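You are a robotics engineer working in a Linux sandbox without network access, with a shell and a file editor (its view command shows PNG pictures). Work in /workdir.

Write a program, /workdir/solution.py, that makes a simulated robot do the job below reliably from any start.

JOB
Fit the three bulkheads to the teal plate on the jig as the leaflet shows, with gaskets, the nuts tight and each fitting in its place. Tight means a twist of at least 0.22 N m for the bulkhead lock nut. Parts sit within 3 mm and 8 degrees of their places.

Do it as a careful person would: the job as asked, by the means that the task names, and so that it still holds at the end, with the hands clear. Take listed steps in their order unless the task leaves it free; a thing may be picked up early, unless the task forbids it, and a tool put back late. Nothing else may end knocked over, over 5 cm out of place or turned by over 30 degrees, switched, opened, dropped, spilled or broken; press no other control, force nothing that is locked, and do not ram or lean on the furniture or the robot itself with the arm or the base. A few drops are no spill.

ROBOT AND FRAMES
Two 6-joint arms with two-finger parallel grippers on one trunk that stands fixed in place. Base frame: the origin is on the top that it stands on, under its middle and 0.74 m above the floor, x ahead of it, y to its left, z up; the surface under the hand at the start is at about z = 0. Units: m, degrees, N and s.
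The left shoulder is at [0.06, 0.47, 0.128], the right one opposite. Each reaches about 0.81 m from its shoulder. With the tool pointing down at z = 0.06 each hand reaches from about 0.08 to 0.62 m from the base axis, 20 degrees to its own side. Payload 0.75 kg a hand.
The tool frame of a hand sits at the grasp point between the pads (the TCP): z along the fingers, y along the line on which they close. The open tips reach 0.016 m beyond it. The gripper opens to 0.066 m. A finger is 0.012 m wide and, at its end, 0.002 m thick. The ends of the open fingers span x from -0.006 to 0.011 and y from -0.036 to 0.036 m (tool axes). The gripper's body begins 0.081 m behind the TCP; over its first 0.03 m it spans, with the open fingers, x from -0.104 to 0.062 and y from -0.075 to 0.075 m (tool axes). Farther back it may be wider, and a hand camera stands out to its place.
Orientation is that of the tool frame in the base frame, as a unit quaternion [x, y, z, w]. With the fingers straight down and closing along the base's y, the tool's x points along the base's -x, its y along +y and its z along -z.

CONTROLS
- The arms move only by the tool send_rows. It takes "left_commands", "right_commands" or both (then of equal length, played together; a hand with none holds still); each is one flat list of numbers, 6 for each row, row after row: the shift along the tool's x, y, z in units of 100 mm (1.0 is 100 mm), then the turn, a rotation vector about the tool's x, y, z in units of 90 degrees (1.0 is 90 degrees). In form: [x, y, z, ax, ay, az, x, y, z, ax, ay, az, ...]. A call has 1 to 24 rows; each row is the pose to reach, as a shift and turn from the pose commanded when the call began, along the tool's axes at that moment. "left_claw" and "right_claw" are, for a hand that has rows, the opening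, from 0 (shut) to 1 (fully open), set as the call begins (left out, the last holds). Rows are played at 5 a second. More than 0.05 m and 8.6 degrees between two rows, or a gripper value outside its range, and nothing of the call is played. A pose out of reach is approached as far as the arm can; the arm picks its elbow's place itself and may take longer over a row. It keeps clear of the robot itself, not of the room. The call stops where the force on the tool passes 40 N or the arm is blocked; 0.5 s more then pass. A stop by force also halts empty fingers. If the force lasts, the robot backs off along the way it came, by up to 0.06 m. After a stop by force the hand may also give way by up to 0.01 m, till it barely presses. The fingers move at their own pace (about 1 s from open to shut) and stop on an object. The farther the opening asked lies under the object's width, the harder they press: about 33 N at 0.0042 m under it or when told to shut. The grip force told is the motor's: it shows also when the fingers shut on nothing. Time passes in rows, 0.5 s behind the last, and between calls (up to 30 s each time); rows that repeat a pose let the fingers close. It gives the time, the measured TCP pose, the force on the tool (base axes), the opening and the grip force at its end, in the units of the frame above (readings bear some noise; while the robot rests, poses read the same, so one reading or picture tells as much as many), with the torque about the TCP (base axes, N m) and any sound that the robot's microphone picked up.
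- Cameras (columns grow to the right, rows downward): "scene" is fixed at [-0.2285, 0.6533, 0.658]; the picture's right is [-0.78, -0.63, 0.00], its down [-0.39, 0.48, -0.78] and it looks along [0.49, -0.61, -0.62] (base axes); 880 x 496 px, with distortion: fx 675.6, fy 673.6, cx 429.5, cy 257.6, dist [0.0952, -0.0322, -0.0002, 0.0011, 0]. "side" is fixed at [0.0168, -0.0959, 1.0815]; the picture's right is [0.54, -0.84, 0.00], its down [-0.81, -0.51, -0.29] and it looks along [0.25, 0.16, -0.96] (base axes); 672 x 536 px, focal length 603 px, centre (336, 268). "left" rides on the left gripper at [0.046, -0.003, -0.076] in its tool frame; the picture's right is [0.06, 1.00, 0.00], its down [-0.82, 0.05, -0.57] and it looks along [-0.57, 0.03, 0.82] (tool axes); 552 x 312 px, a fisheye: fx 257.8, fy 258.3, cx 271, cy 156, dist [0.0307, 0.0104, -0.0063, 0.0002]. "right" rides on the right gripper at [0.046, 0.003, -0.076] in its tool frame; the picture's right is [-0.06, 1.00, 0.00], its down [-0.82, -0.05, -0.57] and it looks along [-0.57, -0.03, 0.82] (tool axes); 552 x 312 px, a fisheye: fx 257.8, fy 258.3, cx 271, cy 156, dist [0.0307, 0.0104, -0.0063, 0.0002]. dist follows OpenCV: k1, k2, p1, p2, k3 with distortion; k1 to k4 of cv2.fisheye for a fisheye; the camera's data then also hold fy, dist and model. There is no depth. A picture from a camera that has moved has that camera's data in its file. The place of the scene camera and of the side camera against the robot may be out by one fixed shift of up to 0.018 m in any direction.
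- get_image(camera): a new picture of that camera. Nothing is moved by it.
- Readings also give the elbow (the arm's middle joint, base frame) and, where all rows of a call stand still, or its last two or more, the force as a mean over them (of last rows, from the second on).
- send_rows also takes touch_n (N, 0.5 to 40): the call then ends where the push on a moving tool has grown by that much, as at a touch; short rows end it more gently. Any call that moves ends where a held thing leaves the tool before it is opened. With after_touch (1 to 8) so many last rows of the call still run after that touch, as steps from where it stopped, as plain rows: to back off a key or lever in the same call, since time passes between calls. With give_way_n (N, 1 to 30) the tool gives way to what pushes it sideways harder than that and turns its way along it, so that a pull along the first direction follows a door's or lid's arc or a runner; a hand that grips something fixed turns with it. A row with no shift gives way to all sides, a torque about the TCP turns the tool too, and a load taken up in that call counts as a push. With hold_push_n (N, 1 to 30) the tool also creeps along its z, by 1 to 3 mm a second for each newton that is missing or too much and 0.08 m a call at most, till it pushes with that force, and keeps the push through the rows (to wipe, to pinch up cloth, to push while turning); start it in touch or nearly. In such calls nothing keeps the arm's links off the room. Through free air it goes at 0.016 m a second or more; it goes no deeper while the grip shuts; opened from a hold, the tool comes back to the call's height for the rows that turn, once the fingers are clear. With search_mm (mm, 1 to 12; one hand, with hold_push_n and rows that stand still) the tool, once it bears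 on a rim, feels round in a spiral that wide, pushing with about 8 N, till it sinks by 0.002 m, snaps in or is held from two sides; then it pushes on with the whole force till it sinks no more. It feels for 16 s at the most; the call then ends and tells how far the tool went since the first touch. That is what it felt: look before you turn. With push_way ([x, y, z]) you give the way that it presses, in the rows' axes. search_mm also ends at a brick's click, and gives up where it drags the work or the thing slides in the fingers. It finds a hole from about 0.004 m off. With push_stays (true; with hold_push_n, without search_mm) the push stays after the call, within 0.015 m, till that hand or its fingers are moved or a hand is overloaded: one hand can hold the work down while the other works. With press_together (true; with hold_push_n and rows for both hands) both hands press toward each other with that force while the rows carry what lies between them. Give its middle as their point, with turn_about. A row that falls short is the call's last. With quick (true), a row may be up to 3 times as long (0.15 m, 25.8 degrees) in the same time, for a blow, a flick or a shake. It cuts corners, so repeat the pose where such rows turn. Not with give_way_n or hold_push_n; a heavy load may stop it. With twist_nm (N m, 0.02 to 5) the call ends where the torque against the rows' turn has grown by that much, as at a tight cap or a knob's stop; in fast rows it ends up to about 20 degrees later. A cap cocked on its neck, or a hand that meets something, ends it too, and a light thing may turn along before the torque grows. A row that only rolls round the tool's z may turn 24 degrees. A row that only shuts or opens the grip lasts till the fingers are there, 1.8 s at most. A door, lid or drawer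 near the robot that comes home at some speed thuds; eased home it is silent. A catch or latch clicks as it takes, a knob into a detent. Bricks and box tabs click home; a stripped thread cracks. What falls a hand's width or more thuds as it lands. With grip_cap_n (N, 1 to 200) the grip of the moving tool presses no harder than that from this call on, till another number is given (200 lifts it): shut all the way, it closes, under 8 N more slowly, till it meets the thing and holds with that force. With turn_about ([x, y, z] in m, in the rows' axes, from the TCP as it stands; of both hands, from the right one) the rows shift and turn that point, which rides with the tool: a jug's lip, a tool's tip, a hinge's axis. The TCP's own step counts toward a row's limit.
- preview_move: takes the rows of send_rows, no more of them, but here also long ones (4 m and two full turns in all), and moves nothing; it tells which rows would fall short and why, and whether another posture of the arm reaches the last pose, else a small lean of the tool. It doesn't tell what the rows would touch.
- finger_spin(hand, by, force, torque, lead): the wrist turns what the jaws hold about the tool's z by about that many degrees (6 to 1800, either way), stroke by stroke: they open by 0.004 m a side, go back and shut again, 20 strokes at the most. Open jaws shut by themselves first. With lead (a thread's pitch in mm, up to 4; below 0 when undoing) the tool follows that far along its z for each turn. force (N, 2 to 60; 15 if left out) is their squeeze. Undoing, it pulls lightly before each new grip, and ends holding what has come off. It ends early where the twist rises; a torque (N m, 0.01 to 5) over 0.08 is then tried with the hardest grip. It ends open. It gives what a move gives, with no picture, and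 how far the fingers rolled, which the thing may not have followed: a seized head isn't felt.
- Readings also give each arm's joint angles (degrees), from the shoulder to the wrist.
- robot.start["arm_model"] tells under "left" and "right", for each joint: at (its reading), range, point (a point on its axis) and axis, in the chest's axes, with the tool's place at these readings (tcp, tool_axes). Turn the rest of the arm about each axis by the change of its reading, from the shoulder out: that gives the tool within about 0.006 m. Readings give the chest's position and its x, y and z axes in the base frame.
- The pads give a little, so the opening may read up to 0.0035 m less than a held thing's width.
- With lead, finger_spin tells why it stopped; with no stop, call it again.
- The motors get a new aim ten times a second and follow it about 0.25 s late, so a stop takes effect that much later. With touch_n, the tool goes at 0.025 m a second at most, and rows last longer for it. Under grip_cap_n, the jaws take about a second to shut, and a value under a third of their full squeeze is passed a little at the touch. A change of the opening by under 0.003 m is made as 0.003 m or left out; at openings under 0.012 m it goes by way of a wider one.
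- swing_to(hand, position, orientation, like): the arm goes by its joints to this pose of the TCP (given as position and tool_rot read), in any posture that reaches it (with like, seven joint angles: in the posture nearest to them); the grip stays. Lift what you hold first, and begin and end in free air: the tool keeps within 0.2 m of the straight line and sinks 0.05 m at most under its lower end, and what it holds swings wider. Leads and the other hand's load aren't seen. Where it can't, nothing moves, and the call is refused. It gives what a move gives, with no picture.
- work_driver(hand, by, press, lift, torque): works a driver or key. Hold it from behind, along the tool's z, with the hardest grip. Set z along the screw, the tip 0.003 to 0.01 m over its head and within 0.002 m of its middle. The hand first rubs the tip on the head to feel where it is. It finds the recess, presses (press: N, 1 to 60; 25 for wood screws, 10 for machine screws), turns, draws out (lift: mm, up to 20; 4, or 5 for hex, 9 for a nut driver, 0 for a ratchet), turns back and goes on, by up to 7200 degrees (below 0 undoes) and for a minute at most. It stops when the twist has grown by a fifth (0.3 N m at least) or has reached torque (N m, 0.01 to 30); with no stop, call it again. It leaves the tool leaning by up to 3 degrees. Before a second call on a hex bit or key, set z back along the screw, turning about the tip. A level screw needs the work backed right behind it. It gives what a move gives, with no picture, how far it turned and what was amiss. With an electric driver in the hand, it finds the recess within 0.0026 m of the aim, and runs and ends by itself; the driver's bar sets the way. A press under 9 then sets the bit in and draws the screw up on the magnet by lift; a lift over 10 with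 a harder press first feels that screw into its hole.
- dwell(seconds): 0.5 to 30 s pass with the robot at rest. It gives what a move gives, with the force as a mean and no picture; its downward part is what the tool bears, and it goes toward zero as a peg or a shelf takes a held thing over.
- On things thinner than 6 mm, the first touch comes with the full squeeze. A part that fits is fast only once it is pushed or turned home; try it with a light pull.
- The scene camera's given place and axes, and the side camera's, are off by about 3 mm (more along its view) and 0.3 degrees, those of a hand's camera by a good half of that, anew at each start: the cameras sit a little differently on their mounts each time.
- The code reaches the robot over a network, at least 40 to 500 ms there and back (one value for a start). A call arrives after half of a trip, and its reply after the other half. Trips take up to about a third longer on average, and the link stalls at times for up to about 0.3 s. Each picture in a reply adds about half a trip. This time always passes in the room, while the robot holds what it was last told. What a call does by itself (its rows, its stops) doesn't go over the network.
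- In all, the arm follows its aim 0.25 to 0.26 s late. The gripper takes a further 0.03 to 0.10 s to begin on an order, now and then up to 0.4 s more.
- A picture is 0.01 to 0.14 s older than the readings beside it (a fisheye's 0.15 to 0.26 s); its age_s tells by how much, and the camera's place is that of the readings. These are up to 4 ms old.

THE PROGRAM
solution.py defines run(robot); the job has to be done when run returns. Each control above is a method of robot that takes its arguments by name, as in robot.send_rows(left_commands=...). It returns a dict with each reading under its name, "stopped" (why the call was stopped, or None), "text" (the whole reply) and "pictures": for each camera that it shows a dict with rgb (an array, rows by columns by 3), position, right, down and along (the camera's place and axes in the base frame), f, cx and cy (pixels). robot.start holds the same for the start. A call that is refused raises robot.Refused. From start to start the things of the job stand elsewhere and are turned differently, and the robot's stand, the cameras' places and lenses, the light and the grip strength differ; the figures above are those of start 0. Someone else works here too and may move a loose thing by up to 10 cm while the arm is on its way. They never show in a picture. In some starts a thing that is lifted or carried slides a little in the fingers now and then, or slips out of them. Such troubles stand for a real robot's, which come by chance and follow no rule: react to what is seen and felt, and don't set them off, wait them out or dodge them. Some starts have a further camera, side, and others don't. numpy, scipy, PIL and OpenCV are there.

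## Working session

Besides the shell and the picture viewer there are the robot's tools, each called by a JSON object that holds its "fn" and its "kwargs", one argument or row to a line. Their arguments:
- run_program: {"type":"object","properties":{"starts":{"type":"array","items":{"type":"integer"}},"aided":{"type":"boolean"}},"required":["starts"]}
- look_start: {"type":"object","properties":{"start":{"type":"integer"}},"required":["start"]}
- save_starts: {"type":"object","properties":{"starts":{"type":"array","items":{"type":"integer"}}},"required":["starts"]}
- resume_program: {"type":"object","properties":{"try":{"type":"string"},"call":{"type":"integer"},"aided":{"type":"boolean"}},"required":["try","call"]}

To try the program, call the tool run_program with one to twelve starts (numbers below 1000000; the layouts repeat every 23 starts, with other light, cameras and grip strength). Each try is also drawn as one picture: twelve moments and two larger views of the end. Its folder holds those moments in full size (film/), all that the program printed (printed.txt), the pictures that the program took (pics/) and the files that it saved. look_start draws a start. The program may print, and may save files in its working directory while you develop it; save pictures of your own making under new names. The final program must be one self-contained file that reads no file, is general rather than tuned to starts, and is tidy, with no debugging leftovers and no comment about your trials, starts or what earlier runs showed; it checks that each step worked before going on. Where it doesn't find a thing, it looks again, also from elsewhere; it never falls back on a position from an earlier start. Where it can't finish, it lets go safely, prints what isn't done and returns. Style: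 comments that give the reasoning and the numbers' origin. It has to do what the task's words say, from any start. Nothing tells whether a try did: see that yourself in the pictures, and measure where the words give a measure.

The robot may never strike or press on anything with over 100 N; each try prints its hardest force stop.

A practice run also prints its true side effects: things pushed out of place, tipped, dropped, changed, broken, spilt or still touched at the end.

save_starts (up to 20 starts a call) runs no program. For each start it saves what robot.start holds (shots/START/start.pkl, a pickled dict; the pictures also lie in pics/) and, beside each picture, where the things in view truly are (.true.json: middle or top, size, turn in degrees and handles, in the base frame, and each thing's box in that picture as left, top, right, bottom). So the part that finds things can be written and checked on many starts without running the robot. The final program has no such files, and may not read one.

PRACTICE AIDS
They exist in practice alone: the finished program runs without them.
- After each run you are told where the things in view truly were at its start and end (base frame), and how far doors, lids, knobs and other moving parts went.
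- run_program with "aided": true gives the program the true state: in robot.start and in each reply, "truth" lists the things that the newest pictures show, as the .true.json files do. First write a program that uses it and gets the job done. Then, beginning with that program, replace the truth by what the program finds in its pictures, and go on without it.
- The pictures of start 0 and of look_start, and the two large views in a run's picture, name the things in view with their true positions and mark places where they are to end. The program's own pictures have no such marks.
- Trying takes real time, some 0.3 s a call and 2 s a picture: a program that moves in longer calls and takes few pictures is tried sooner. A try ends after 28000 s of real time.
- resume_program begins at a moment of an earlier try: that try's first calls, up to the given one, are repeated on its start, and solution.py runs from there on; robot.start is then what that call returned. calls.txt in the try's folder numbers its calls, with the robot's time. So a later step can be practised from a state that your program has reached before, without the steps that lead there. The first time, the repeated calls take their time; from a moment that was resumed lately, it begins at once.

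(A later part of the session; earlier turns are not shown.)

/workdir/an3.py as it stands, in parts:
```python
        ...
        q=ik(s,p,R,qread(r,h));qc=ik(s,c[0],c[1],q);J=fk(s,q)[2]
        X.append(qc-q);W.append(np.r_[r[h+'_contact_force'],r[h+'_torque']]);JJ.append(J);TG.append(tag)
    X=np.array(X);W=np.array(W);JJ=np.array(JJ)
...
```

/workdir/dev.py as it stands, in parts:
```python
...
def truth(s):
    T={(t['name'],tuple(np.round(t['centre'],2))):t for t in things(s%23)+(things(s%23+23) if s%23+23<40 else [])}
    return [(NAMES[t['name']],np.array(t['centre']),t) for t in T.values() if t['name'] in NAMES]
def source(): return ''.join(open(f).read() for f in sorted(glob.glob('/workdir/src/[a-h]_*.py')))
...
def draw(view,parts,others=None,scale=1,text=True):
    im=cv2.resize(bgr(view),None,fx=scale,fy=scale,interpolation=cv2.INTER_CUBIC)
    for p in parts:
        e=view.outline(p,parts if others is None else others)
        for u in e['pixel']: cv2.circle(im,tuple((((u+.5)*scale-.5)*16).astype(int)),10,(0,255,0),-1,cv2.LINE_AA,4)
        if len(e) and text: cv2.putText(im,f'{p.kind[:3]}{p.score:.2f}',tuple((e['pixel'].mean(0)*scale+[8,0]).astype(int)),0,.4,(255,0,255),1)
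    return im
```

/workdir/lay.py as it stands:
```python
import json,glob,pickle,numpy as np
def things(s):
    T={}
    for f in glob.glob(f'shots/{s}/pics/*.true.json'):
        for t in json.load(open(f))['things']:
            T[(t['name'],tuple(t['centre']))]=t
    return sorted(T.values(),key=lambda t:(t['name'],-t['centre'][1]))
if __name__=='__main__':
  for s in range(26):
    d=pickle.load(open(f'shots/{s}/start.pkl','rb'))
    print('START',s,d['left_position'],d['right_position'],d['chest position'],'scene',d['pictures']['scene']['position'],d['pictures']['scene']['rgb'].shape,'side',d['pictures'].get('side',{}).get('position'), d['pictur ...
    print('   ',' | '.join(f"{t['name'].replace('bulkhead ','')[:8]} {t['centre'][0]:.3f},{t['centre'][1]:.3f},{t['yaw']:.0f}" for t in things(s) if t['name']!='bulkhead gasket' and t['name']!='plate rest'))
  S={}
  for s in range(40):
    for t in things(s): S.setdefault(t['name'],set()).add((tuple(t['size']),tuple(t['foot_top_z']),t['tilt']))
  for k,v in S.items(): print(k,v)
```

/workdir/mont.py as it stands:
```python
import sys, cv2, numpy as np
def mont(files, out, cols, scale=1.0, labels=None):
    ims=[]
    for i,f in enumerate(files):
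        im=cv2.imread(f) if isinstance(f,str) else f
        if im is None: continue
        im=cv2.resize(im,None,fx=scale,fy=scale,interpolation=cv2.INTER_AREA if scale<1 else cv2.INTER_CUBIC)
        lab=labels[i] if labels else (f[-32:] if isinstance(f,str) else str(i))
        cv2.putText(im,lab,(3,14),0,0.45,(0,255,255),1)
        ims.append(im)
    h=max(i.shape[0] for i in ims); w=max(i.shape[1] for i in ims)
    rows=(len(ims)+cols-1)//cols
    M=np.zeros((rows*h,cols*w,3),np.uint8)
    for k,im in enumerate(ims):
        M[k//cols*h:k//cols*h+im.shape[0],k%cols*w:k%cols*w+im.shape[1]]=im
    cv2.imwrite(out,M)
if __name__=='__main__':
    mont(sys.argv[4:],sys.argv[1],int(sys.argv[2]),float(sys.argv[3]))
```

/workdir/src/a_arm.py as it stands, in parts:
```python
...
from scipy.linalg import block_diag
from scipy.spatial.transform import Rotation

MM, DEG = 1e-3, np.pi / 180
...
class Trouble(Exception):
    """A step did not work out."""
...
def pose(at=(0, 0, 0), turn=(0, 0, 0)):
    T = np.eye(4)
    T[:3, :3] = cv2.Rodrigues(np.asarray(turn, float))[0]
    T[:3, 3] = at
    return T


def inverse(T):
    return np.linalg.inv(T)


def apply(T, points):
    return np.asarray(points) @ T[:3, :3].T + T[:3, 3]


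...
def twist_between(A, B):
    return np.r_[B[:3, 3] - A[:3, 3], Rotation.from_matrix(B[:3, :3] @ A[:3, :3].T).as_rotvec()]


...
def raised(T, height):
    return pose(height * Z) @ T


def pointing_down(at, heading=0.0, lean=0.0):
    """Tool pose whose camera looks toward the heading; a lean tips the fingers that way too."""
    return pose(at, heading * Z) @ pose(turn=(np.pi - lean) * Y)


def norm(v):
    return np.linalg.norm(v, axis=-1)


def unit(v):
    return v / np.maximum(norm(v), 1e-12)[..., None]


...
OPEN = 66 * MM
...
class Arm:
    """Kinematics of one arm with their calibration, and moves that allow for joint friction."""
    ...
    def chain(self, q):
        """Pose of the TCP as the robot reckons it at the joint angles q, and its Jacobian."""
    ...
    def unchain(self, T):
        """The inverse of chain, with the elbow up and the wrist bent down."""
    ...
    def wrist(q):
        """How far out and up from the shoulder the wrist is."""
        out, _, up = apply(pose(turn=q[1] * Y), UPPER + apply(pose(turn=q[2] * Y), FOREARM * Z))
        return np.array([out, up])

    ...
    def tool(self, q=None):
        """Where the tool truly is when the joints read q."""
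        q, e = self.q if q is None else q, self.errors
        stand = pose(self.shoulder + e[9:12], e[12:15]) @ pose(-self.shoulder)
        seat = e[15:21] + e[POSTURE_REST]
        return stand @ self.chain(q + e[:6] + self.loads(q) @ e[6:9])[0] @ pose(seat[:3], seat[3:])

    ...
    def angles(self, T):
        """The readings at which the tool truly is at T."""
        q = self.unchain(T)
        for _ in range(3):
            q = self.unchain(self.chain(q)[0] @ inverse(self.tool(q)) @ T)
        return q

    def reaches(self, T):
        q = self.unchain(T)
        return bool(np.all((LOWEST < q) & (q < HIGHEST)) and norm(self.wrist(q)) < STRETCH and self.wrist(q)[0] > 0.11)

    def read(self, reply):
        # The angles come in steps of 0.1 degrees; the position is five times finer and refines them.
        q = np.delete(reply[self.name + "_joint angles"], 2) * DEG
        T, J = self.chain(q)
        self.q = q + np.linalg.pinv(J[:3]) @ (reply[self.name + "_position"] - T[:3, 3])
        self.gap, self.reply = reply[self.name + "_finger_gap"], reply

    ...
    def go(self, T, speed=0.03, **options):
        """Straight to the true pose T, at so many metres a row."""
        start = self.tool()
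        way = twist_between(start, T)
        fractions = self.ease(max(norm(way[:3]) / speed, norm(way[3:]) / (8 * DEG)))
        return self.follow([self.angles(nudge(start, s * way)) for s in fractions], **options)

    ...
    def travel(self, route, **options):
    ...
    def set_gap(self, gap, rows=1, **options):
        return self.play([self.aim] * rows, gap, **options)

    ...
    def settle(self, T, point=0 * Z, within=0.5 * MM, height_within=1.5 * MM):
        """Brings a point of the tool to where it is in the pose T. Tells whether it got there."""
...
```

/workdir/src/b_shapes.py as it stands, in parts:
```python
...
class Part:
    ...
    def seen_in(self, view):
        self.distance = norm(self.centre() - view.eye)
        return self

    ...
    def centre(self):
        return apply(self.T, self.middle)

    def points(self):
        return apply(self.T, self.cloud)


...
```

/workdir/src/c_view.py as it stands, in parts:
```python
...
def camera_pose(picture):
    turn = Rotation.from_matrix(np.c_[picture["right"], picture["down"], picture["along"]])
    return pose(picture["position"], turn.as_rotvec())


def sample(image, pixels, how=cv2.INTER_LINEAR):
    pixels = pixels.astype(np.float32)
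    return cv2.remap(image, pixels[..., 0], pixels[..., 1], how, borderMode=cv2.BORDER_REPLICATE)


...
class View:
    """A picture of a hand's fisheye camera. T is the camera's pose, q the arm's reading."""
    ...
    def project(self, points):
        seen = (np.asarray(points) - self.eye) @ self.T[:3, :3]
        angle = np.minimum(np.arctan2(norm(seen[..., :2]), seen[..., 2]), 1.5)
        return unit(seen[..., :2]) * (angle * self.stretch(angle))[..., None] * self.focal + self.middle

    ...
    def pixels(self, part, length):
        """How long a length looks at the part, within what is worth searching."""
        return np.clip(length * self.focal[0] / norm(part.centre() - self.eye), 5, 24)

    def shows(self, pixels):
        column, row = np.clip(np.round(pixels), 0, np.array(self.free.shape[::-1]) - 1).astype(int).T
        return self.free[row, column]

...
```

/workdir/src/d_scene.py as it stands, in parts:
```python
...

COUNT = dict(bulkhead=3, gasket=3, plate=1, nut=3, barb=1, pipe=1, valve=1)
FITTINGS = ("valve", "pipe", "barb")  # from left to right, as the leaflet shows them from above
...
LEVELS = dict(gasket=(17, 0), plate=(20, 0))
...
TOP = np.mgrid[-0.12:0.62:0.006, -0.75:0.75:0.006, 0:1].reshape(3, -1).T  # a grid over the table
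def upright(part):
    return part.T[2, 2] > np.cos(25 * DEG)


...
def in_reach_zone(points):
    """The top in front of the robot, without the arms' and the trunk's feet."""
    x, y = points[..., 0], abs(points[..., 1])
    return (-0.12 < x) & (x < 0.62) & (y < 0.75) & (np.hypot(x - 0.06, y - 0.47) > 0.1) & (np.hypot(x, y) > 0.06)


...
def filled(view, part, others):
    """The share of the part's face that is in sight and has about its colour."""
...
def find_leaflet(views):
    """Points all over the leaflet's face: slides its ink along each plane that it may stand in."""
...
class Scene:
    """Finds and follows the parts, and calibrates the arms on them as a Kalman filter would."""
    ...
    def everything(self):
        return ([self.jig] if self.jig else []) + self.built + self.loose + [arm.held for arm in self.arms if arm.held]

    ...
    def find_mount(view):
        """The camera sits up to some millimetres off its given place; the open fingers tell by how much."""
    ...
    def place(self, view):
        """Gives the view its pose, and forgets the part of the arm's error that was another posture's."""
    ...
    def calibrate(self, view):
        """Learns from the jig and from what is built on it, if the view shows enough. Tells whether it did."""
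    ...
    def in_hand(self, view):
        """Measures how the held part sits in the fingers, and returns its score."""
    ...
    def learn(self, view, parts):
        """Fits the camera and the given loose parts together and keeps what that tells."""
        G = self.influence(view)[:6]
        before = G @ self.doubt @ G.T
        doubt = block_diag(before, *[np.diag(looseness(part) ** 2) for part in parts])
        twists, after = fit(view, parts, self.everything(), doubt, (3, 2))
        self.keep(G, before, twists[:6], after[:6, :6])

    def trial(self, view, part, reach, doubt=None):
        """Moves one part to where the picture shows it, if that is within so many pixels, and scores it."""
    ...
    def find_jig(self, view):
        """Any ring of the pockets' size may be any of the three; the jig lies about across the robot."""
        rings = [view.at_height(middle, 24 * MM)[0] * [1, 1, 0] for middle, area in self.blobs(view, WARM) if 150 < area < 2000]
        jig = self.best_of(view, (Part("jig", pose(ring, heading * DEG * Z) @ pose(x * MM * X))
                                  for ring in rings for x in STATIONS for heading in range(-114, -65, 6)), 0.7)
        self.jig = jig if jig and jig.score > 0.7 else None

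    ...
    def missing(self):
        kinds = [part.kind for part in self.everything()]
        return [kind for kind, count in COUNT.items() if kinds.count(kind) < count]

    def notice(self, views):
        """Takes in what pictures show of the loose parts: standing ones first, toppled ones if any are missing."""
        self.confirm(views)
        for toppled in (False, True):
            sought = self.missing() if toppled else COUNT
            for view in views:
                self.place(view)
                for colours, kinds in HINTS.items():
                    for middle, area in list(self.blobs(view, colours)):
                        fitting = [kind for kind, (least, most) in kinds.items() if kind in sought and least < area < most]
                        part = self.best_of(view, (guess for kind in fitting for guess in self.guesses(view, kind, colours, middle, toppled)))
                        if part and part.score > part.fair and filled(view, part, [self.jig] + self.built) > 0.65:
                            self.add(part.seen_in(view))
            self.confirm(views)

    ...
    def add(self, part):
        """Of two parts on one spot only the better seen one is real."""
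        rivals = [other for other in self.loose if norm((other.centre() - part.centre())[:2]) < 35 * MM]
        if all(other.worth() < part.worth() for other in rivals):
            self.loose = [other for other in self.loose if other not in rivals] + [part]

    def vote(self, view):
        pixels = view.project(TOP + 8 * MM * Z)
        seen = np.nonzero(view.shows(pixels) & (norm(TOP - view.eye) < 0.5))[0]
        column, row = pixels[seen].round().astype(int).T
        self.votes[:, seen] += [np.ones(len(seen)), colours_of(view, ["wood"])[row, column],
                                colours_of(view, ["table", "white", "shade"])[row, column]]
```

```bash
cd /workdir && python - <<'E'
s=open('src/d_scene.py').read()
s=s.replace("filled(view, part, [self.jig] + self.built) > 0.65","filled(view, part, self.everything()) > 0.65")
open('src/d_scene.py','w').write(s)
E
cat > src/e_plan.py <<'E'


# ---------------------------------------------------------------- how to take and carry things

# How a kind is held: the height of the fingertips over its underside and its width there (mm),
# the turns (degrees) that look the same in its seat, and how far the hand may lean there.
# Nuts are spun and fittings pushed along the fingers, so for them it may not lean.
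Handling = namedtuple("Handling", "tips width symmetry leans")
HANDLING = dict(bulkhead=Handling(13, 27.7, 60, (0, 15, 30)), gasket=Handling(-2, 44, 15, (0, 15, 30)),
                plate=Handling(0, 58, 180, (0, 15, 30, 40)), nut=Handling(6.5, 40, 15, (0,)),
                barb=Handling(50, 17.7, 15, (0,)), pipe=Handling(76, 28.5, 15, (0,)), valve=Handling(69, 29, 360, (0,)))
ROOMY = 12 * MM  # more clearance than this is not worth having


def column(x, y, radius, top):
    """Points on the lid of an upright cylinder."""
    grid = np.mgrid[-radius:radius:0.008, -radius:radius:0.008].reshape(2, -1).T
    return np.insert(grid[norm(grid) < radius] + [x, y], 2, top, 1)


# The trunk's foot and pole, and the arms' feet and waists, as the pictures show them.
ROBOT = np.vstack([column(0, 0, 0.057, 0.04), column(0, 0, 0.04, 0.1), column(-0.02, 0, 0.03, 0.15)]
                  + [column(0.06, y, radius, top) for y in (0.47, -0.47) for radius, top in ((0.1, 0.02), (0.06, 0.15))])


def hand_boxes(gap):
    """Boxes (tool frame; least and greatest x, |y| and z) round the fingers, rail, mount and camera."""
    pad = gap / 2 / MM
    fingers = [[[-1 - 0.34 * up, pad, -200], [10 + 0.21 * up, pad + 2 + 0.4 * up, 16 - low]]
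               for low, up in ((0, 10), (10, 22), (22, 40), (40, 62))]
    return np.array(fingers + [[[-35, 0, -200], [35, 75, -48]], [[-104, 0, -200], [0, 32, -81]], [[0, 0, -200], [62, 24, -60]]]) * MM


def clearance(T, boxes, obstacles):
    """How near the boxes come to an obstacle with the tool at T."""
    near = apply(inverse(T), obstacles[norm(obstacles - apply(T, -0.05 * Z)) < 0.19])
    near[:, 1] = abs(near[:, 1])
    return min(norm(np.maximum(np.maximum(low - near, near - high), 0)).min(initial=1) for low, high in boxes)


def opening(kind):
    return min(OPEN, (HANDLING[kind].width + 22) * MM)


def grips(part, lean):
    """Tool poses in the part's frame that hold it with the fingers leaning so far from its axis."""
    if part.kind == "plate":
        spins = (0, 180)
    elif part.kind == "valve":  # the fingers keep off the handle
        spins = [side + spin for side in (0, 180) for spin in (0, -15, 15, -30, 30)]
    else:
        spins = range(0, 360, 15)
    return [pointing_down(HANDLING[part.kind].tips * MM * Z, spin * DEG, lean * DEG) @ pose(-TIPS) for spin in spins]


def turned(T, step):
    return [T @ pose(turn=turn * DEG * Z) for turn in range(0, 360, step)]


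class Planner:
    """Chooses arms, grips, ways and places that keep the hand clear of everything."""

    def __init__(self, scene):
        self.scene, self.arms = scene, scene.arms
        self.ridge = 0.0  # heading of the ridge that the gaskets lie on

    def boards(self):
        """The wooden boards, taken to be as high as their pegs."""
        seen, wood, _ = self.scene.votes
        spots = TOP[(wood > 0.5 * seen) & (seen > 0)]
        return spots[(abs(apply(inverse(self.scene.jig.T), spots)[:, :2]) > [0.15, 0.055]).any(1)] + 28 * MM * Z

    def obstacles(self, but=(), boards=True):
        parts = [part for part in [self.scene.jig] + self.scene.built + self.scene.loose if part and part not in but]
        return np.vstack([ROBOT, self.scene.leaflet] + [part.points() for part in parts] + ([self.boards()] if boards and self.scene.jig else []))

    @staticmethod
    def rater(arm, kind, obstacles):
        """A function that rates tool poses: by their clearance, less a little for awkward postures."""
        boxes, known = hand_boxes(opening(kind)), {}
        body = np.array([[x, y, box_[1, 2]] for box_ in boxes[4:] for x in box_[:, 0] for y in (box_[1, 1], -box_[1, 1])])

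        def rate(T):
            key = (T + 1e-7).round(4).tobytes()
            if key not in known:
                known[key] = -1
                if arm.reaches(T) and arm.reaches(raised(T, 0.045)) and apply(T, body)[:, 2].min() > 10 * MM:
                    q = arm.unchain(T)
                    room = min(clearance(T, boxes, obstacles), ROOMY)
                    awkward = (q[5] / (150 * DEG)) ** 2 + (q[3] / (60 * DEG)) ** 2 + (arm.wrist(q)[0] / 0.55) ** 6
                    known[key] = room / ROOMY - 0.1 * awkward if room > 2 * MM else -1
            return known[key]
        return rate

    def pickups(self, arm, part, lean):
        """Rated grips by which the arm can take the part where it lies."""
        on_board = part.kind in LEVELS and part.T[2, 3] > 10 * MM
        if part.kind == "gasket" and on_board:
            part.T = pose(part.T[:3, 3], self.ridge * Z)
        rate, rated = self.rater(arm, part.kind, self.obstacles([part], not on_board)), []
        for grip in grips(part, lean):
            T = part.T @ grip
            across_ridge = part.kind != "gasket" or not on_board or abs(grip[1, 1]) > 0.999
            if abs(T[2, 1]) < np.sin(12 * DEG) and T[2, 2] < -np.cos(47 * DEG) and across_ridge and rate(T) > -1:
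                rated.append((rate(T), grip))
        return sorted(rated, key=lambda entry: -entry[0])

    def seat_rater(self, arm, part):
        low = [self.scene.jig] + [other for other in self.scene.built if other.kind not in FITTINGS]
        return self.rater(arm, part.kind, self.obstacles([part] + low, False))

    def direct(self, part, seat):
        """The best (rating, arm, grip, goal) by which one arm takes the part to its seat, or None."""
        options, goals = [], turned(seat, HANDLING[part.kind].symmetry)
        for arm in self.arms if upright(part) else ():
            rate = self.seat_rater(arm, part)
            for lean in HANDLING[part.kind].leans:
                for rating, grip in self.pickups(arm, part, lean):
                    options += [(rating + rate(goal @ grip) - lean / 50, arm, grip, goal) for goal in goals if rate(goal @ grip) > -1]
        return max(options, key=lambda option: option[0], default=None)

    def spots(self, part):
        """Bare places on the table between the arms, the roomiest first."""
        seen, _, bare = self.scene.votes
        obstacles = self.obstacles([part])
        blocked = np.vstack([obstacles[obstacles[:, 2] < 0.1], TOP[(bare < 0.3 * seen) | (seen == 0)]])[:, :2]
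        spots = np.mgrid[0.06:0.42:0.015, -0.24:0.25:0.015, 0:1].reshape(3, -1).T
        room = cKDTree(blocked).query(spots[:, :2])[0]
        order = np.argsort(0.15 * abs(spots[:, 1]) - np.minimum(room, 0.06))
        return spots[order][room[order] > 33 * MM]

    def relay(self, part, seat):
        """Like direct, but to a spot where the part then stands for an arm that reaches the seat."""
        spots, obstacles = self.spots(part), self.obstacles([part])
        for lean in (0, 15, 30) if upright(part) else (45, 55, -45, 65, -55, 75):
            options = []
            for arm in self.arms:
                pickups, rate = self.pickups(arm, part, lean)[:6], self.rater(arm, part.kind, obstacles)
                for spot in spots if pickups else ():
                    takers = [other for other in self.arms if all(other.reaches(pointing_down(at + 0.13 * Z, -other.side)) for at in (spot, seat[:3, 3]))]
                    ways = [(rating + rate(goal @ grip), arm, grip, goal) for rating, grip in (pickups if takers else ())
                            for goal in turned(pose(spot), 30) if rate(goal @ grip) > 0.3]
                    best = max(ways, key=lambda option: option[0], default=None)
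                    if best:
                        options.append(best)
                        break
            if options:
                return max(options, key=lambda option: option[0])
        return None

    def way(self, arm, T):
        """The lowest route to T that keeps the hand and its load clear, or else the clearest."""
        boxes, obstacles, rated = hand_boxes(OPEN), self.obstacles(), []
        if arm.held:
            load = apply(arm.hold, arm.held.cloud)
            boxes = np.r_[boxes, [[[load[:, 0].min(), 0, -0.2], [load[:, 0].max(), abs(load[:, 1]).max(), load[:, 2].max()]]]]
        for height in np.arange(0.08, 0.32, 0.03):
            for reach in (0.6, 0.42, 0.33):
                route = arm.route(T, height, reach)
                room = min((clearance(arm.tool(q), boxes, obstacles) for q in route[1]), default=1)
                if room > 22 * MM:
                    return route
                rated.append((room, route))
        return max(rated, key=lambda entry: entry[0])[1]
E
sed -i '1i from collections import namedtuple\n' src/a_arm.py && sed -i 's/^from scipy.spatial.transform import Rotation/from scipy.spatial import cKDTree\nfrom scipy.spatial.transform import Rotation/' src/a_arm.py
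cat > src/f_job.py <<'E'


# ---------------------------------------------------------------- the job

# Heights (mm) over the table of each kind's underside: where it first meets its seat, and where it ends.
ENTRY = dict(bulkhead=24, gasket=50, plate=50, nut=50, barb=50, pipe=50, valve=50)
SEATED = dict(bulkhead=18, gasket=26, plate=30, nut=38, barb=21, pipe=24, valve=24)
SQUEEZE = dict(gasket=3)


class Job:
    def __init__(self, robot):
        self.robot = robot
        self.arms = [Arm(robot, "left"), Arm(robot, "right")]
        self.scene = Scene(robot, self.arms)
        self.planner = Planner(self.scene)
        self.parked, self.vantages = set(), {}

    # -- getting about

    def move(self, arm, T, **options):
        """To T on a clear way, with the other arm out of it."""
        for other in self.arms:
            if other is not arm:
                self.park(other)
        self.parked.discard(arm)
        if not arm.travel(self.planner.way(arm, T), **options):
            raise Trouble(f"the {arm.name} arm was stopped on its way")

    def park(self, arm):
        if arm not in self.parked:
            arm.travel(self.planner.way(arm, pointing_down([0.3, 0.5 * arm.side, 0.25], 0)))
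            self.parked.add(arm)

    # -- looking round

    def vantage_points(self, arm):
        """Poses 0.26 m up, the spots of the table that the arm serves, and which pose shows which."""
        if arm not in self.vantages:
            spots = np.mgrid[-0.05:0.52:0.02, -0.02:0.66:0.02, 0:1].reshape(3, -1).T * [1, arm.side, 1]
            spots = spots[in_reach_zone(spots) & (norm((spots - arm.shoulder)[:, :2]) < 0.6)]
            corners = spots[:, None] + np.array([[25, 25, 0], [-25, -25, 0], [-25, 25, 0], [25, -25, 0], [15, 15, 95], [-15, -15, 95]]) * MM
            poses, shown = [], []
            for x, y, heading in np.mgrid[0.02:0.36:0.08, 0.08:0.6:0.08, -150:91:30].reshape(3, -1).T:
                T = pointing_down([x, y * arm.side, 0.26], heading * arm.side * DEG)
                if arm.reaches(T) and min(np.hypot(x, y), np.hypot(x - 0.06, y - 0.47)) > 0.19 and abs(arm.unchain(T)[5]) < 130 * DEG:
                    arm.sight.T = T @ arm.mount
                    seen = arm.sight.shows(arm.sight.project(corners.reshape(-1, 3))).reshape(len(spots), -1).all(1)
                    poses.append(T)
                    shown.append(seen & (norm(spots - arm.sight.eye) < 0.45))
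            self.vantages[arm] = poses, spots, np.array(shown), np.zeros(len(poses))
        return self.vantages[arm]

    def sweep(self, arm, count, near=None):
        """Pictures that together show the arm's side of the table, or the part of it near a point.

        Poses that were used before count less, so that a second sweep looks from elsewhere."""
        poses, spots, shown, used = self.vantage_points(arm)
        wanted = np.ones(len(spots)) if near is None else np.exp(-(norm((spots - near)[:, :2]) / 0.1) ** 2)
        chosen, views = [], []
        for _ in range(count):
            best = np.argmax(shown @ wanted / (1 + used))
            used[best] += 1
            wanted[shown[best]] *= 0.2
            chosen.append(poses[best])
        while chosen:
            T = chosen.pop(int(np.argmin([abs(arm.angles(T) - arm.q).max() for T in chosen])))
            self.move(arm, T, gap=OPEN)
            views.append(self.scene.photo(arm))
        return views

    def take_in(self, views):
        scene = self.scene
        for view in views:
            if not scene.jig:
                scene.find_jig(view)
        if not scene.jig:
            raise Trouble("the jig is not to be seen")
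        for view in views:
            scene.place(view)
            scene.calibrate(view)
        for view in views:
            scene.place(view)
            scene.vote(view)
        if not len(scene.leaflet):
            scene.leaflet = find_leaflet(views)[1]
        scene.notice(views)
        on_ridge = np.array([part.T[:2, 3] for part in scene.loose if part.kind == "gasket" and part.T[2, 3] > 10 * MM])
        if len(on_ridge) > 1:
            along = np.linalg.svd(on_ridge - on_ridge.mean(0))[2][0]
            self.planner.ridge = np.arctan2(along[1], along[0])

    def survey(self):
        self.take_in([view for arm in self.arms for view in self.sweep(arm, 9)])

    # -- handling

    def look_closely(self, arm, part):
        """Tells whether the part is still about where it was, and learns its place exactly."""
        scene, view, was = self.scene, self.scene.photo(arm), part.T
        if scene.trial(view, part, view.pixels(part, 15 * MM)) < 0.7 * part.fair:
            part.T = was
            return False
        scene.learn(view, [part])
        part.seen_in(view)
        return True

    def pick(self, arm, part, grip):
        handling, back = HANDLING[part.kind], -(part.height - HANDLING[part.kind].tips * MM + 12 * MM)
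        self.move(arm, part.T @ grip @ pose((back - 0.035) * Z), gap=OPEN)
        for stand_off in (back, 0):
            if not self.look_closely(arm, part):
                raise Trouble(f"the {part.kind} is no longer where it was")
            if stand_off == 0:
                arm.settle(part.T @ grip @ pose(back * Z), TIPS, 1 * MM, 2.5 * MM)
            arm.go(part.T @ grip @ pose(stand_off * Z), 0.012, gap=opening(part.kind) if stand_off == 0 else None)
        arm.settle(part.T @ grip, TIPS, 1 * MM, 1.2 * MM)
        arm.set_gap(0, 5, grip_cap_n=SQUEEZE.get(part.kind, 200))
        note("gripped", part.kind, arm.gap * 1e3, arm.reply[arm.name + "_finger_force"], (inverse(part.T @ grip) @ arm.tool())[:3, 3] * 1e3)
        hold = inverse(arm.tool()) @ part.T
        hold[1, 3] -= apply(hold, handling.tips * MM * Z)[1]  # the pads have centred it
        arm.held, arm.hold = part, hold
        self.scene.loose.remove(part)
        arm.go(raised(arm.tool(), 0.03), 0.01)
        view = self.scene.photo(arm)
        self.scene.in_hand(view)
        note("in hand", part.score, twist_between(hold, arm.hold) / np.repeat([MM, DEG], 3), arm.gap * 1e3)

    def seat(self, kind, station):
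        """Stations count from the left. The jig's x points to the right, so the robot is at its -y."""
        return pose([STATIONS[station] * MM, 0, SEATED[kind] * MM], {"valve": -90 * DEG}.get(kind, 0) * Z)

    def aim(self, arm, seat, station, height):
        """The tool pose that has the held part so high over its seat, on the axis of what it goes onto."""
        scene, part = self.scene, arm.held
        goal = scene.jig.T @ seat
        guide = [other for other in scene.built if other.kind == ("nut" if part.kind in FITTINGS else "bulkhead")]
        if part.kind == "plate":
            goal[:2, 3] = np.mean([other.T[:2, 3] for other in guide], 0)
        elif part.kind != "bulkhead":
            goal[:2, 3] = min(guide, key=lambda other: norm((other.T - goal)[:2, 3])).T[:2, 3]
        goal[2, 3] = height
        return goal @ inverse(arm.hold)

    def line_up(self, arm, seat, station):
        scene, part = self.scene, arm.held
        self.move(arm, self.aim(arm, seat, station, (ENTRY[part.kind] + 25) * MM))
        for k in range(5):
            view = scene.photo(arm)
            seen = scene.calibrate(view)
            scene.in_hand(view)
            T, point = self.aim(arm, seat, station, (ENTRY[part.kind] + 4) * MM), arm.hold[:3, 3]
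            off = twist_between(arm.tool() @ arm.hold, T @ arm.hold)
            note("line up", seen, view.score, part.score, off / np.repeat([MM, DEG], 3))
            if k and norm(off[:2]) < 0.5 * MM and abs(off[5]) < 1 * DEG:
                return
            if k == 0:
                arm.go(T, 0.01)
            arm.settle(T, point, 0.35 * MM)

    def put(self, arm, seat, station):
        scene, part = self.scene, arm.held
        self.line_up(arm, seat, station)
        self.insert(arm, seat, station)
        arm.set_gap(opening(part.kind) - 12 * MM, 3, grip_cap_n=200)
        arm.held, part.seat = None, seat
        part.T = scene.jig.T @ seat
        arm.go(arm.tool() @ pose(-0.03 * Z), 0.01)
        arm.go(raised(arm.tool(), 0.03), gap=OPEN)
        view = scene.photo(arm)
        scene.calibrate(view)
        scene.trial(view, part, 12, np.array([2 * MM, 2 * MM, 4 * MM, 6 * DEG, 6 * DEG, 8 * DEG]))
        note("placed", part.kind, part.score, twist_between(scene.jig.T @ seat, part.T) / np.repeat([MM, DEG], 3))
        scene.built.append(part)

    def insert(self, arm, seat, station):
        part = arm.held
        depth = (arm.tool() @ arm.hold)[2, 3] - (SEATED[part.kind] + {"gasket": 4}.get(part.kind, 0)) * MM
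        T = raised(arm.tool(), -depth)
        arm.go(T, 0.004)
        note("inserted", twist_between(T, arm.tool()) / np.repeat([MM, DEG], 3), arm.reply[arm.name + "_contact_force"])

    def set_down(self, arm, goal):
        part = arm.held
        self.move(arm, raised(goal, 0.025) @ inverse(arm.hold))
        self.scene.in_hand(self.scene.photo(arm))
        arm.go(raised(goal, -1.5 * MM) @ inverse(arm.hold), 0.005)
        note("set down", twist_between(goal, arm.tool() @ arm.hold) / np.repeat([MM, DEG], 3))
        arm.set_gap(opening(part.kind) - 8 * MM, 3, grip_cap_n=200)
        part.T, arm.held = goal, None
        self.scene.loose.append(part)
        arm.go(arm.tool() @ pose(-(part.height - HANDLING[part.kind].tips * MM + 15 * MM) * Z), 0.01)

    def fit_part(self, kind, station):
        scene, seat = self.scene, self.seat(kind, station)
        for _ in range(4):
            parts = sorted((part for part in scene.loose if part.kind == kind), key=lambda part: norm(part.centre() - (scene.jig.T @ seat)[:3, 3]))
            plans = [(plan, part) for part in parts for plan in [self.planner.direct(part, scene.jig.T @ seat)] if plan]
            if plans:
                (rating, arm, grip, goal), part = max(plans, key=lambda entry: entry[0][0])
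                note("direct", kind, station, arm.name, rating, part.T[:3, 3], heading_of(part.T @ grip), heading_of(goal @ grip))
                seat = inverse(scene.jig.T) @ goal
                self.pick(arm, part, grip)
                return self.put(arm, seat, station)
            for part in parts:
                plan = self.planner.relay(part, scene.jig.T @ seat)
                if plan:
                    rating, arm, grip, goal = plan
                    note("relay", kind, station, arm.name, rating, part.T[:3, 3], goal[:3, 3], heading_of(part.T @ grip), heading_of(goal @ grip))
                    self.pick(arm, part, grip)
                    self.set_down(arm, goal)
                    break
            else:
                raise Trouble(f"no way to bring a {kind}")


STEPS = ([("bulkhead", k) for k in range(3)] + [("gasket", k) for k in range(3)] + [("plate", 1)]
         + [("nut", k) for k in range(3)] + [(kind, k) for k, kind in enumerate(FITTINGS)])
E
cat > src/x_dev.py <<'E'


# ================================================================ development hooks
import pickle, traceback, gzip
np.set_printoptions(precision=1, suppress=True, linewidth=200)
DEV = dict(log=[], views=[], job=None, quiet=False)
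def heading_of(T): return f"h{np.arctan2(T[0,1]*-1,T[1,1])/DEG:.0f}/l{np.arccos(np.clip(-T[2,2],-1,1))/DEG:.0f}"
def fmt(a):
    if isinstance(a,(float,np.floating)): return f"{a:.2f}"
    if isinstance(a,(np.ndarray,list)):
        a=np.asarray(a,float); return '['+' '.join(f"{x:.3f}" if len(a)==3 and abs(a).max()<.7 and abs(a).max()>.05 and abs(a[2])<.2 else f"{x:.1f}" for x in a)+']'
    return str(a)
def note(*a):
    line=f"#{len(DEV['log'])} p{len(DEV['views'])-1} "+' '.join(fmt(x) for x in a)
    open('notes.txt','a').write(line+'\n')
    if not DEV['quiet']: print(line)
class Recorder:
    def __init__(s, robot): s.robot=robot; s.start=robot.start; s.Refused=robot.Refused
    def __getattr__(s, name):
        def call(**k):
            try: r=getattr(s.robot,name)(**k)
            except s.robot.Refused as e:
                DEV['log'].append((name,k,str(e))); raise
            DEV['log'].append((name,k,r))
            if r.get('stopped'): note('STOP',name,r['stopped'])
            return r
        return call
def flush():
    if DEV['views'] and not hasattr(DEV['views'][-1],'snap'):
        v=DEV['views'][-1]; v.snap=(v.T.copy(),[(p.kind,p.T.copy(),p.score) for p in DEV['job'].scene.everything()])
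_photo=Scene.photo
def photo(self, arm):
    v=_photo(self,arm); v.call=len(DEV['log']); DEV['views'].append(v); return v
Scene.photo=photo
_play=Arm.play
def play(self,*a,**k): flush(); return _play(self,*a,**k)
Arm.play=play
def dump(robot):
    flush()
    pickle.dump((robot.start,DEV['log'],[(v.call,v.arm.name,v.q,v.gap,getattr(v,'snap',None)) for v in DEV['views']]),open('log.pkl','wb'))
def dev_run(robot, body):
    robot=Recorder(robot); DEV['job']=job=Job(robot)
    try: body(job)
    except Exception: print(traceback.format_exc()[-1200:])
    dump(robot)
E
cat > src/x5.py <<'E'
def body(job):
    job.survey()
    note('missing',job.scene.missing(),len(job.scene.loose)) if 0 else print(job.scene.missing(),len(job.scene.loose))
    for kind,k in STEPS[:7]: job.fit_part(kind,k)
def run(robot): dev_run(robot,body)
E
cat > mk.sh <<'E'
cat src/[a-h]_*.py src/x_dev.py src/$1.py > solution.py
E
sh mk.sh x5 && python -c "import solution"
```

```text
(no output)
```

{"fn": "run_program", "kwargs": {
  "starts": [1],
  "aided": true
}}

```text
start 1: the program ran to its end; ended at 191 s after 80 calls; force stops 0; side effects: none; picture: runs/011_start1/film.png
truly, at the start (base frame, m): bulkhead plate middle [0.193, 0.333, 0.024], turned -95.0 degrees; small bulkhead middle [0.044, 0.118, 0.016], turned 116.0 degrees; bulkhead gasket middle [0.264, 0.078, 0.019], turned -94.0 degrees; small bulkhead middle [0.328, 0.153, 0.016], turned -93.0 degrees; bulkhead gasket middle [0.26, 0.008, 0.019], turned -94.0 degrees; small bulkhead middle [0.329, 0.301, 0.016], turned 3.0 degrees; bulkhead gasket middle [0.255, -0.062, 0.019], turned -94.0 degrees; drain valve middle [0.41, -0.297, 0.044], turned 104.0 degrees; overflow pipe middle [0.132, -0.359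, 0.048], turned 140.0 degrees; return barb middle [0.281, -0.418, 0.037], turned -34.0 degrees; bulkhead lock nut middle [0.023, -0.265, 0.008], turned 172.0 degrees; bulkhead lock nut middle [0.09, -0.104, 0.008], turned 158.0 degrees; bulkhead lock nut middle [0.319, -0.207, 0.008], turned -73.0 degrees; bulkhead leaflet middle [0.487, 0.096, 0.133], turned -94.0 degrees; gasket board middle [0.26, 0.008, 0.009], turned -94.0 degrees; fitting board middle [0.225, -0.28, 0.014], turned -90.0 degrees
truly, at the end (base frame, m): bulkhead plate middle [0.193, 0.333, 0.024], turned -95.0 degrees; small bulkhead middle [0.044, 0.118, 0.016], turned 116.0 degrees; bulkhead gasket middle [0.264, 0.078, 0.019], turned -94.0 degrees; small bulkhead middle [0.328, 0.153, 0.016], turned -93.0 degrees; bulkhead gasket middle [0.26, 0.008, 0.019], turned -94.0 degrees; small bulkhead middle [0.158, 0.085, 0.034], turned -29.0 degrees; bulkhead gasket middle [0.255, -0.062, 0.019], turned -94.0 degrees; drain valve middle [0.41, -0.297, 0.044], turned 104.0 degrees; overflow pipe middle [0.132, -0.359, 0.048], turned 140.0 degrees; return barb middle [0.281, -0.418, 0.037], turned -34.0 degrees; bulkhead lock nut middle [0.023, -0.265, 0.008], turned 172.0 degrees; bulkhead lock nut middle [0.09, -0.104, 0.008], turned 158.0 degrees; bulkhead lock nut middle [0.319, -0.207, 0.008], turned -73.0 degrees; fitting board middle [0.225, -0.28, 0.014], turned -90.0 degrees; plate rest middle [0.193, 0.333, 0.01], turned -95.0 degrees; gasket board middle [0.26, 0.008, 0.009], turned -94.0 degrees
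['nut'] 14
#45 p17 direct bulkhead 0 left 1.98 [0.334 0.303 0.000] h-42/l0 h-75/l0
#53 p19 gripped bulkhead 27.80 30.20 [-0.7 0.3 0.5]
#55 p20 in hand 0.63 [-1.1 -0.2 0.5 0.1 -1.6 4.7] 27.80
#58 p21 line up True 0.72 0.82 [-1.2 1.8 -18.7 1.4 -0.4 -4.0]
#68 p22 line up True 0.82 0.51 [-0.1 -0.6 1.2 2.4 -0.2 -0.3]
#70 p23 line up True 0.85 0.80 [-0.3 0.1 -2.0 5.0 3.0 -0.9]
#71 p23 inserted [0.4 -1.5 6.4 -0.5 -0.2 -0.1] [-1.0 0.1 8.9]
#75 p24 placed bulkhead 0.10 [0.1 0.2 -0.3 -1.2 0.6 0.5]
#75 p24 direct bulkhead 1 right 1.95 [0.029 -0.265 -0.000] h88/l0 h75/l0
Traceback (most recent call last):
  File "solution.py", line 1443, in dev_run
    try: body(job)
         ~~~~^^^^^
  File "solution.py", line 1449, in body
    for kind,k in STEPS[:7]: job.fit_part(kind,k)
                             ~~~~~~~~~~~~^^^^^^^^
  File "solution.py", line 1385, in fit_part
    self.pick(arm, part, grip)
    ~~~~~~~~~^^^^^^^^^^^^^^^^^
  File "solution.py", line 1295, in pick
    raise Trouble(f"the {part.kind} is no longer where it was")
<run_path>.Trouble: the bulkhead is no longer where it was
```

```bash
cd /workdir && cat > show.py <<'E'
# show.py RUN idx,idx,... [scale] [cols] [crop x0,y0,x1,y1] 
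from dev import *
exec(source())
def load(run):
    run=glob.glob(f'/workdir/runs/{run}*')[0] if not run.startswith('/') else run
    start,log,views=pickle.load(open(run+'/log.pkl','rb'));return start,log,views
def view_of(start,log,entry):
    call,name,q,gap,snap=entry
    a=Arm(types.SimpleNamespace(start=start),name);a.gap=gap;pic=log[call-1][2]['pictures'][name]
    a.mount=inverse(a.chain(a.q)[0])@camera_pose(start['pictures'][name])
    if name not in MOUNTS.setdefault(id(start),{}):
        a.given_mount=a.mount;a.gap=OPEN;Scene.find_mount(View(start['pictures'][name],a,a.q,a.mount));MOUNTS[id(start)][name]=a.mount;a.gap=gap
    a.mount=MOUNTS[id(start)][name]
    v=View(pic,a,q,a.mount);parts=[];v.truth=log[call-1][2].get('truth')
    if snap:
        v.T=snap[0]
        for k,T,sc in snap[1]: p=Part(k,T);p.score=sc;parts.append(p)
    return v,parts
MOUNTS={}
if __name__=='__main__':
    start,log,views=load(sys.argv[1]);ims=[];sc=float(sys.argv[3]) if len(sys.argv)>3 else 1
    idx=[int(i) for i in sys.argv[2].split(',')]
    for i in idx:
        v,parts=view_of(start,log,views[i])
        if 'g' in sys.argv[6:]: v.light=v.light**.55
        im=draw(v,parts if 'r' not in sys.argv[6:] else [],scale=sc,text=False)
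        if len(sys.argv)>5 and sys.argv[5]!='-': x0,y0,x1,y1=[int(int(z)*sc) for z in sys.argv[5].split(',')];im=im[y0:y1,x0:x1].copy()
        ims.append(im)
    mont(ims,'v/a.png',int(sys.argv[4]) if len(sys.argv)>4 else 3,1,[str(i) for i in idx])
E
python show.py 011 18,19,20,21,22,23,24,25 1.7 2 20,0,532,170 g
```

```text
(no output)
```

View /workdir/v/a.png

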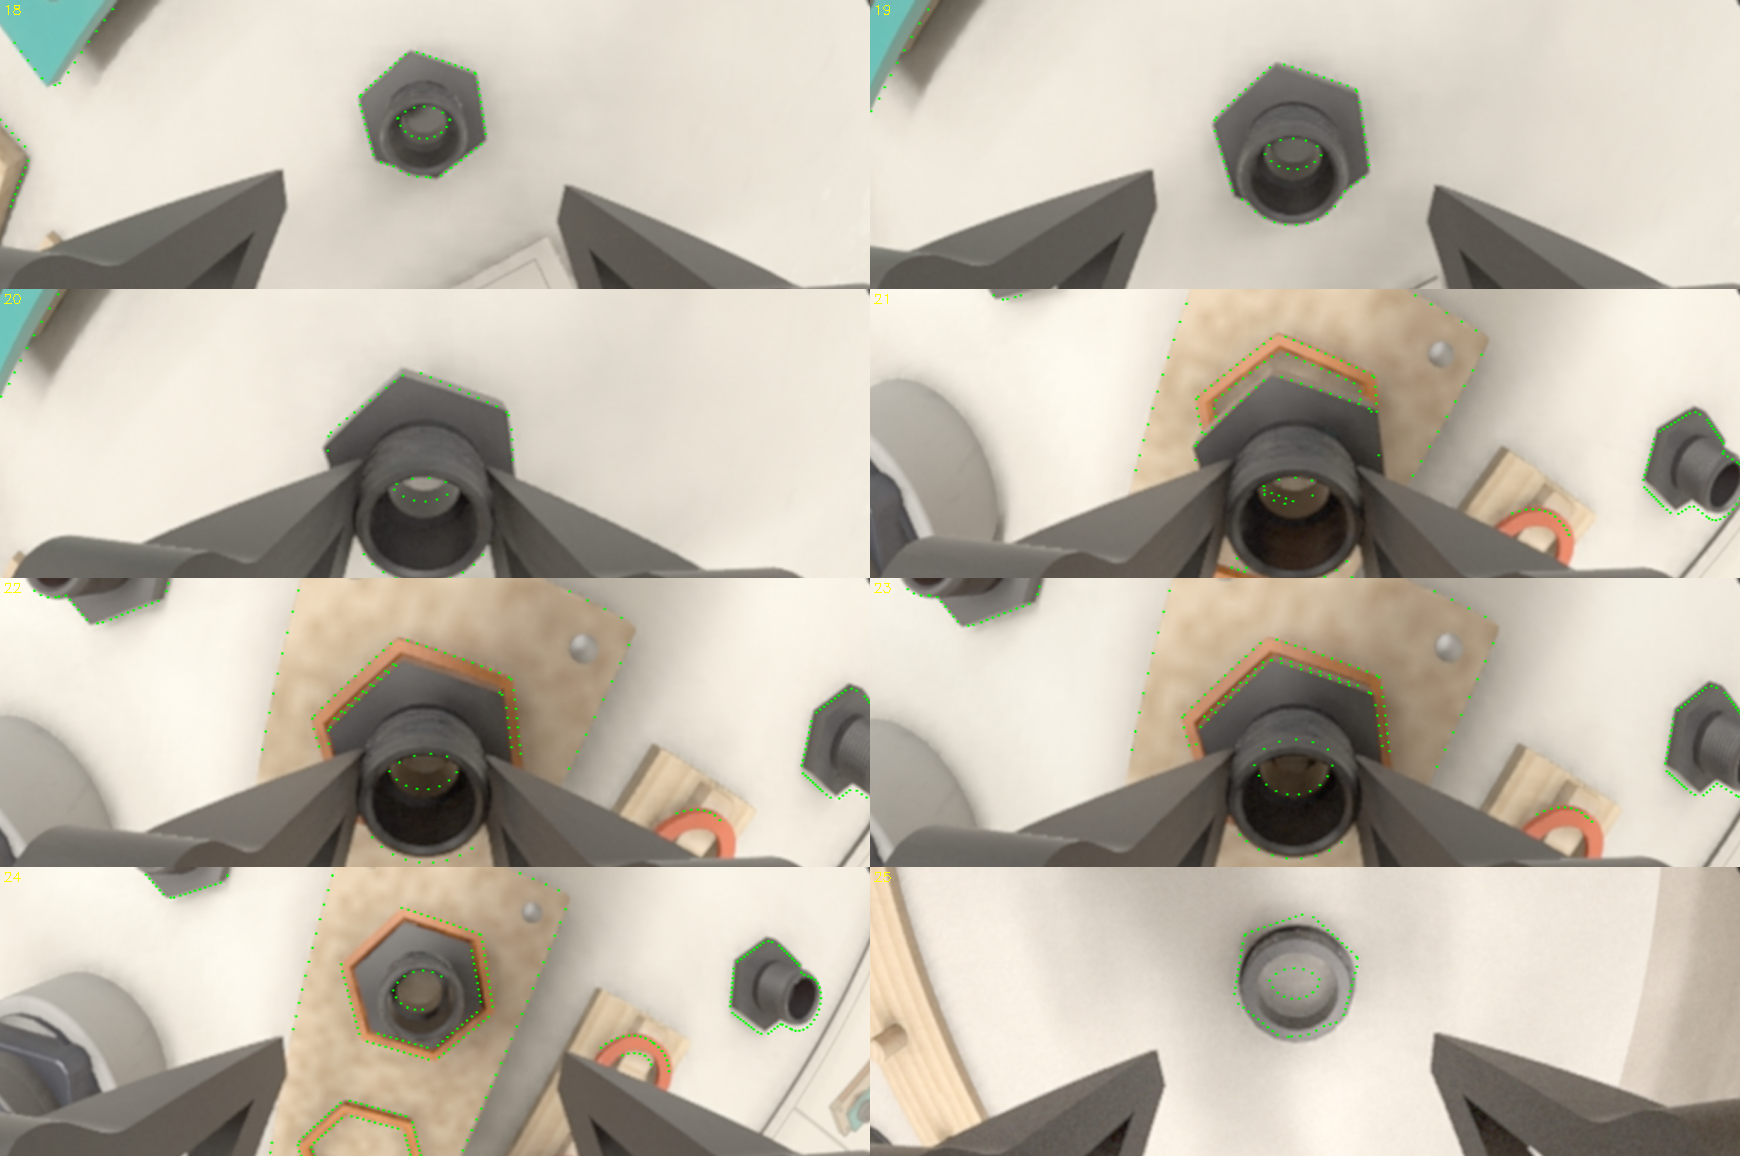

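```bash
cd /workdir && cat > t9.py <<'E'
from show import *
start,log,views=load('011');ims=[];labs=[]
_,parts=view_of(start,log,views[18])
T=[(k,c) for k,c,t in truth(1) if k in('nut','bulkhead','barb','valve')]
for i in list(range(18))+[25]:
    v,_=view_of(start,log,views[i])
    for k,c in T:
        u=v.project(c+[.005,0,0]);
        if v.shows(u[None])[0] and norm(c-v.eye)<.45:
            r=.045*258/norm(c-v.eye);g=np.stack(np.meshgrid(*[np.linspace(-r,r,130)]*2),-1)+u
            ims.append(sample(bgr(v),g));labs.append(f'{i} {np.arccos(-unit(c-v.eye)[2])/DEG:.0f}')
mont(ims,'v/a.png',12,1,labs)
E
python t9.py
```

```text
(no output)
```

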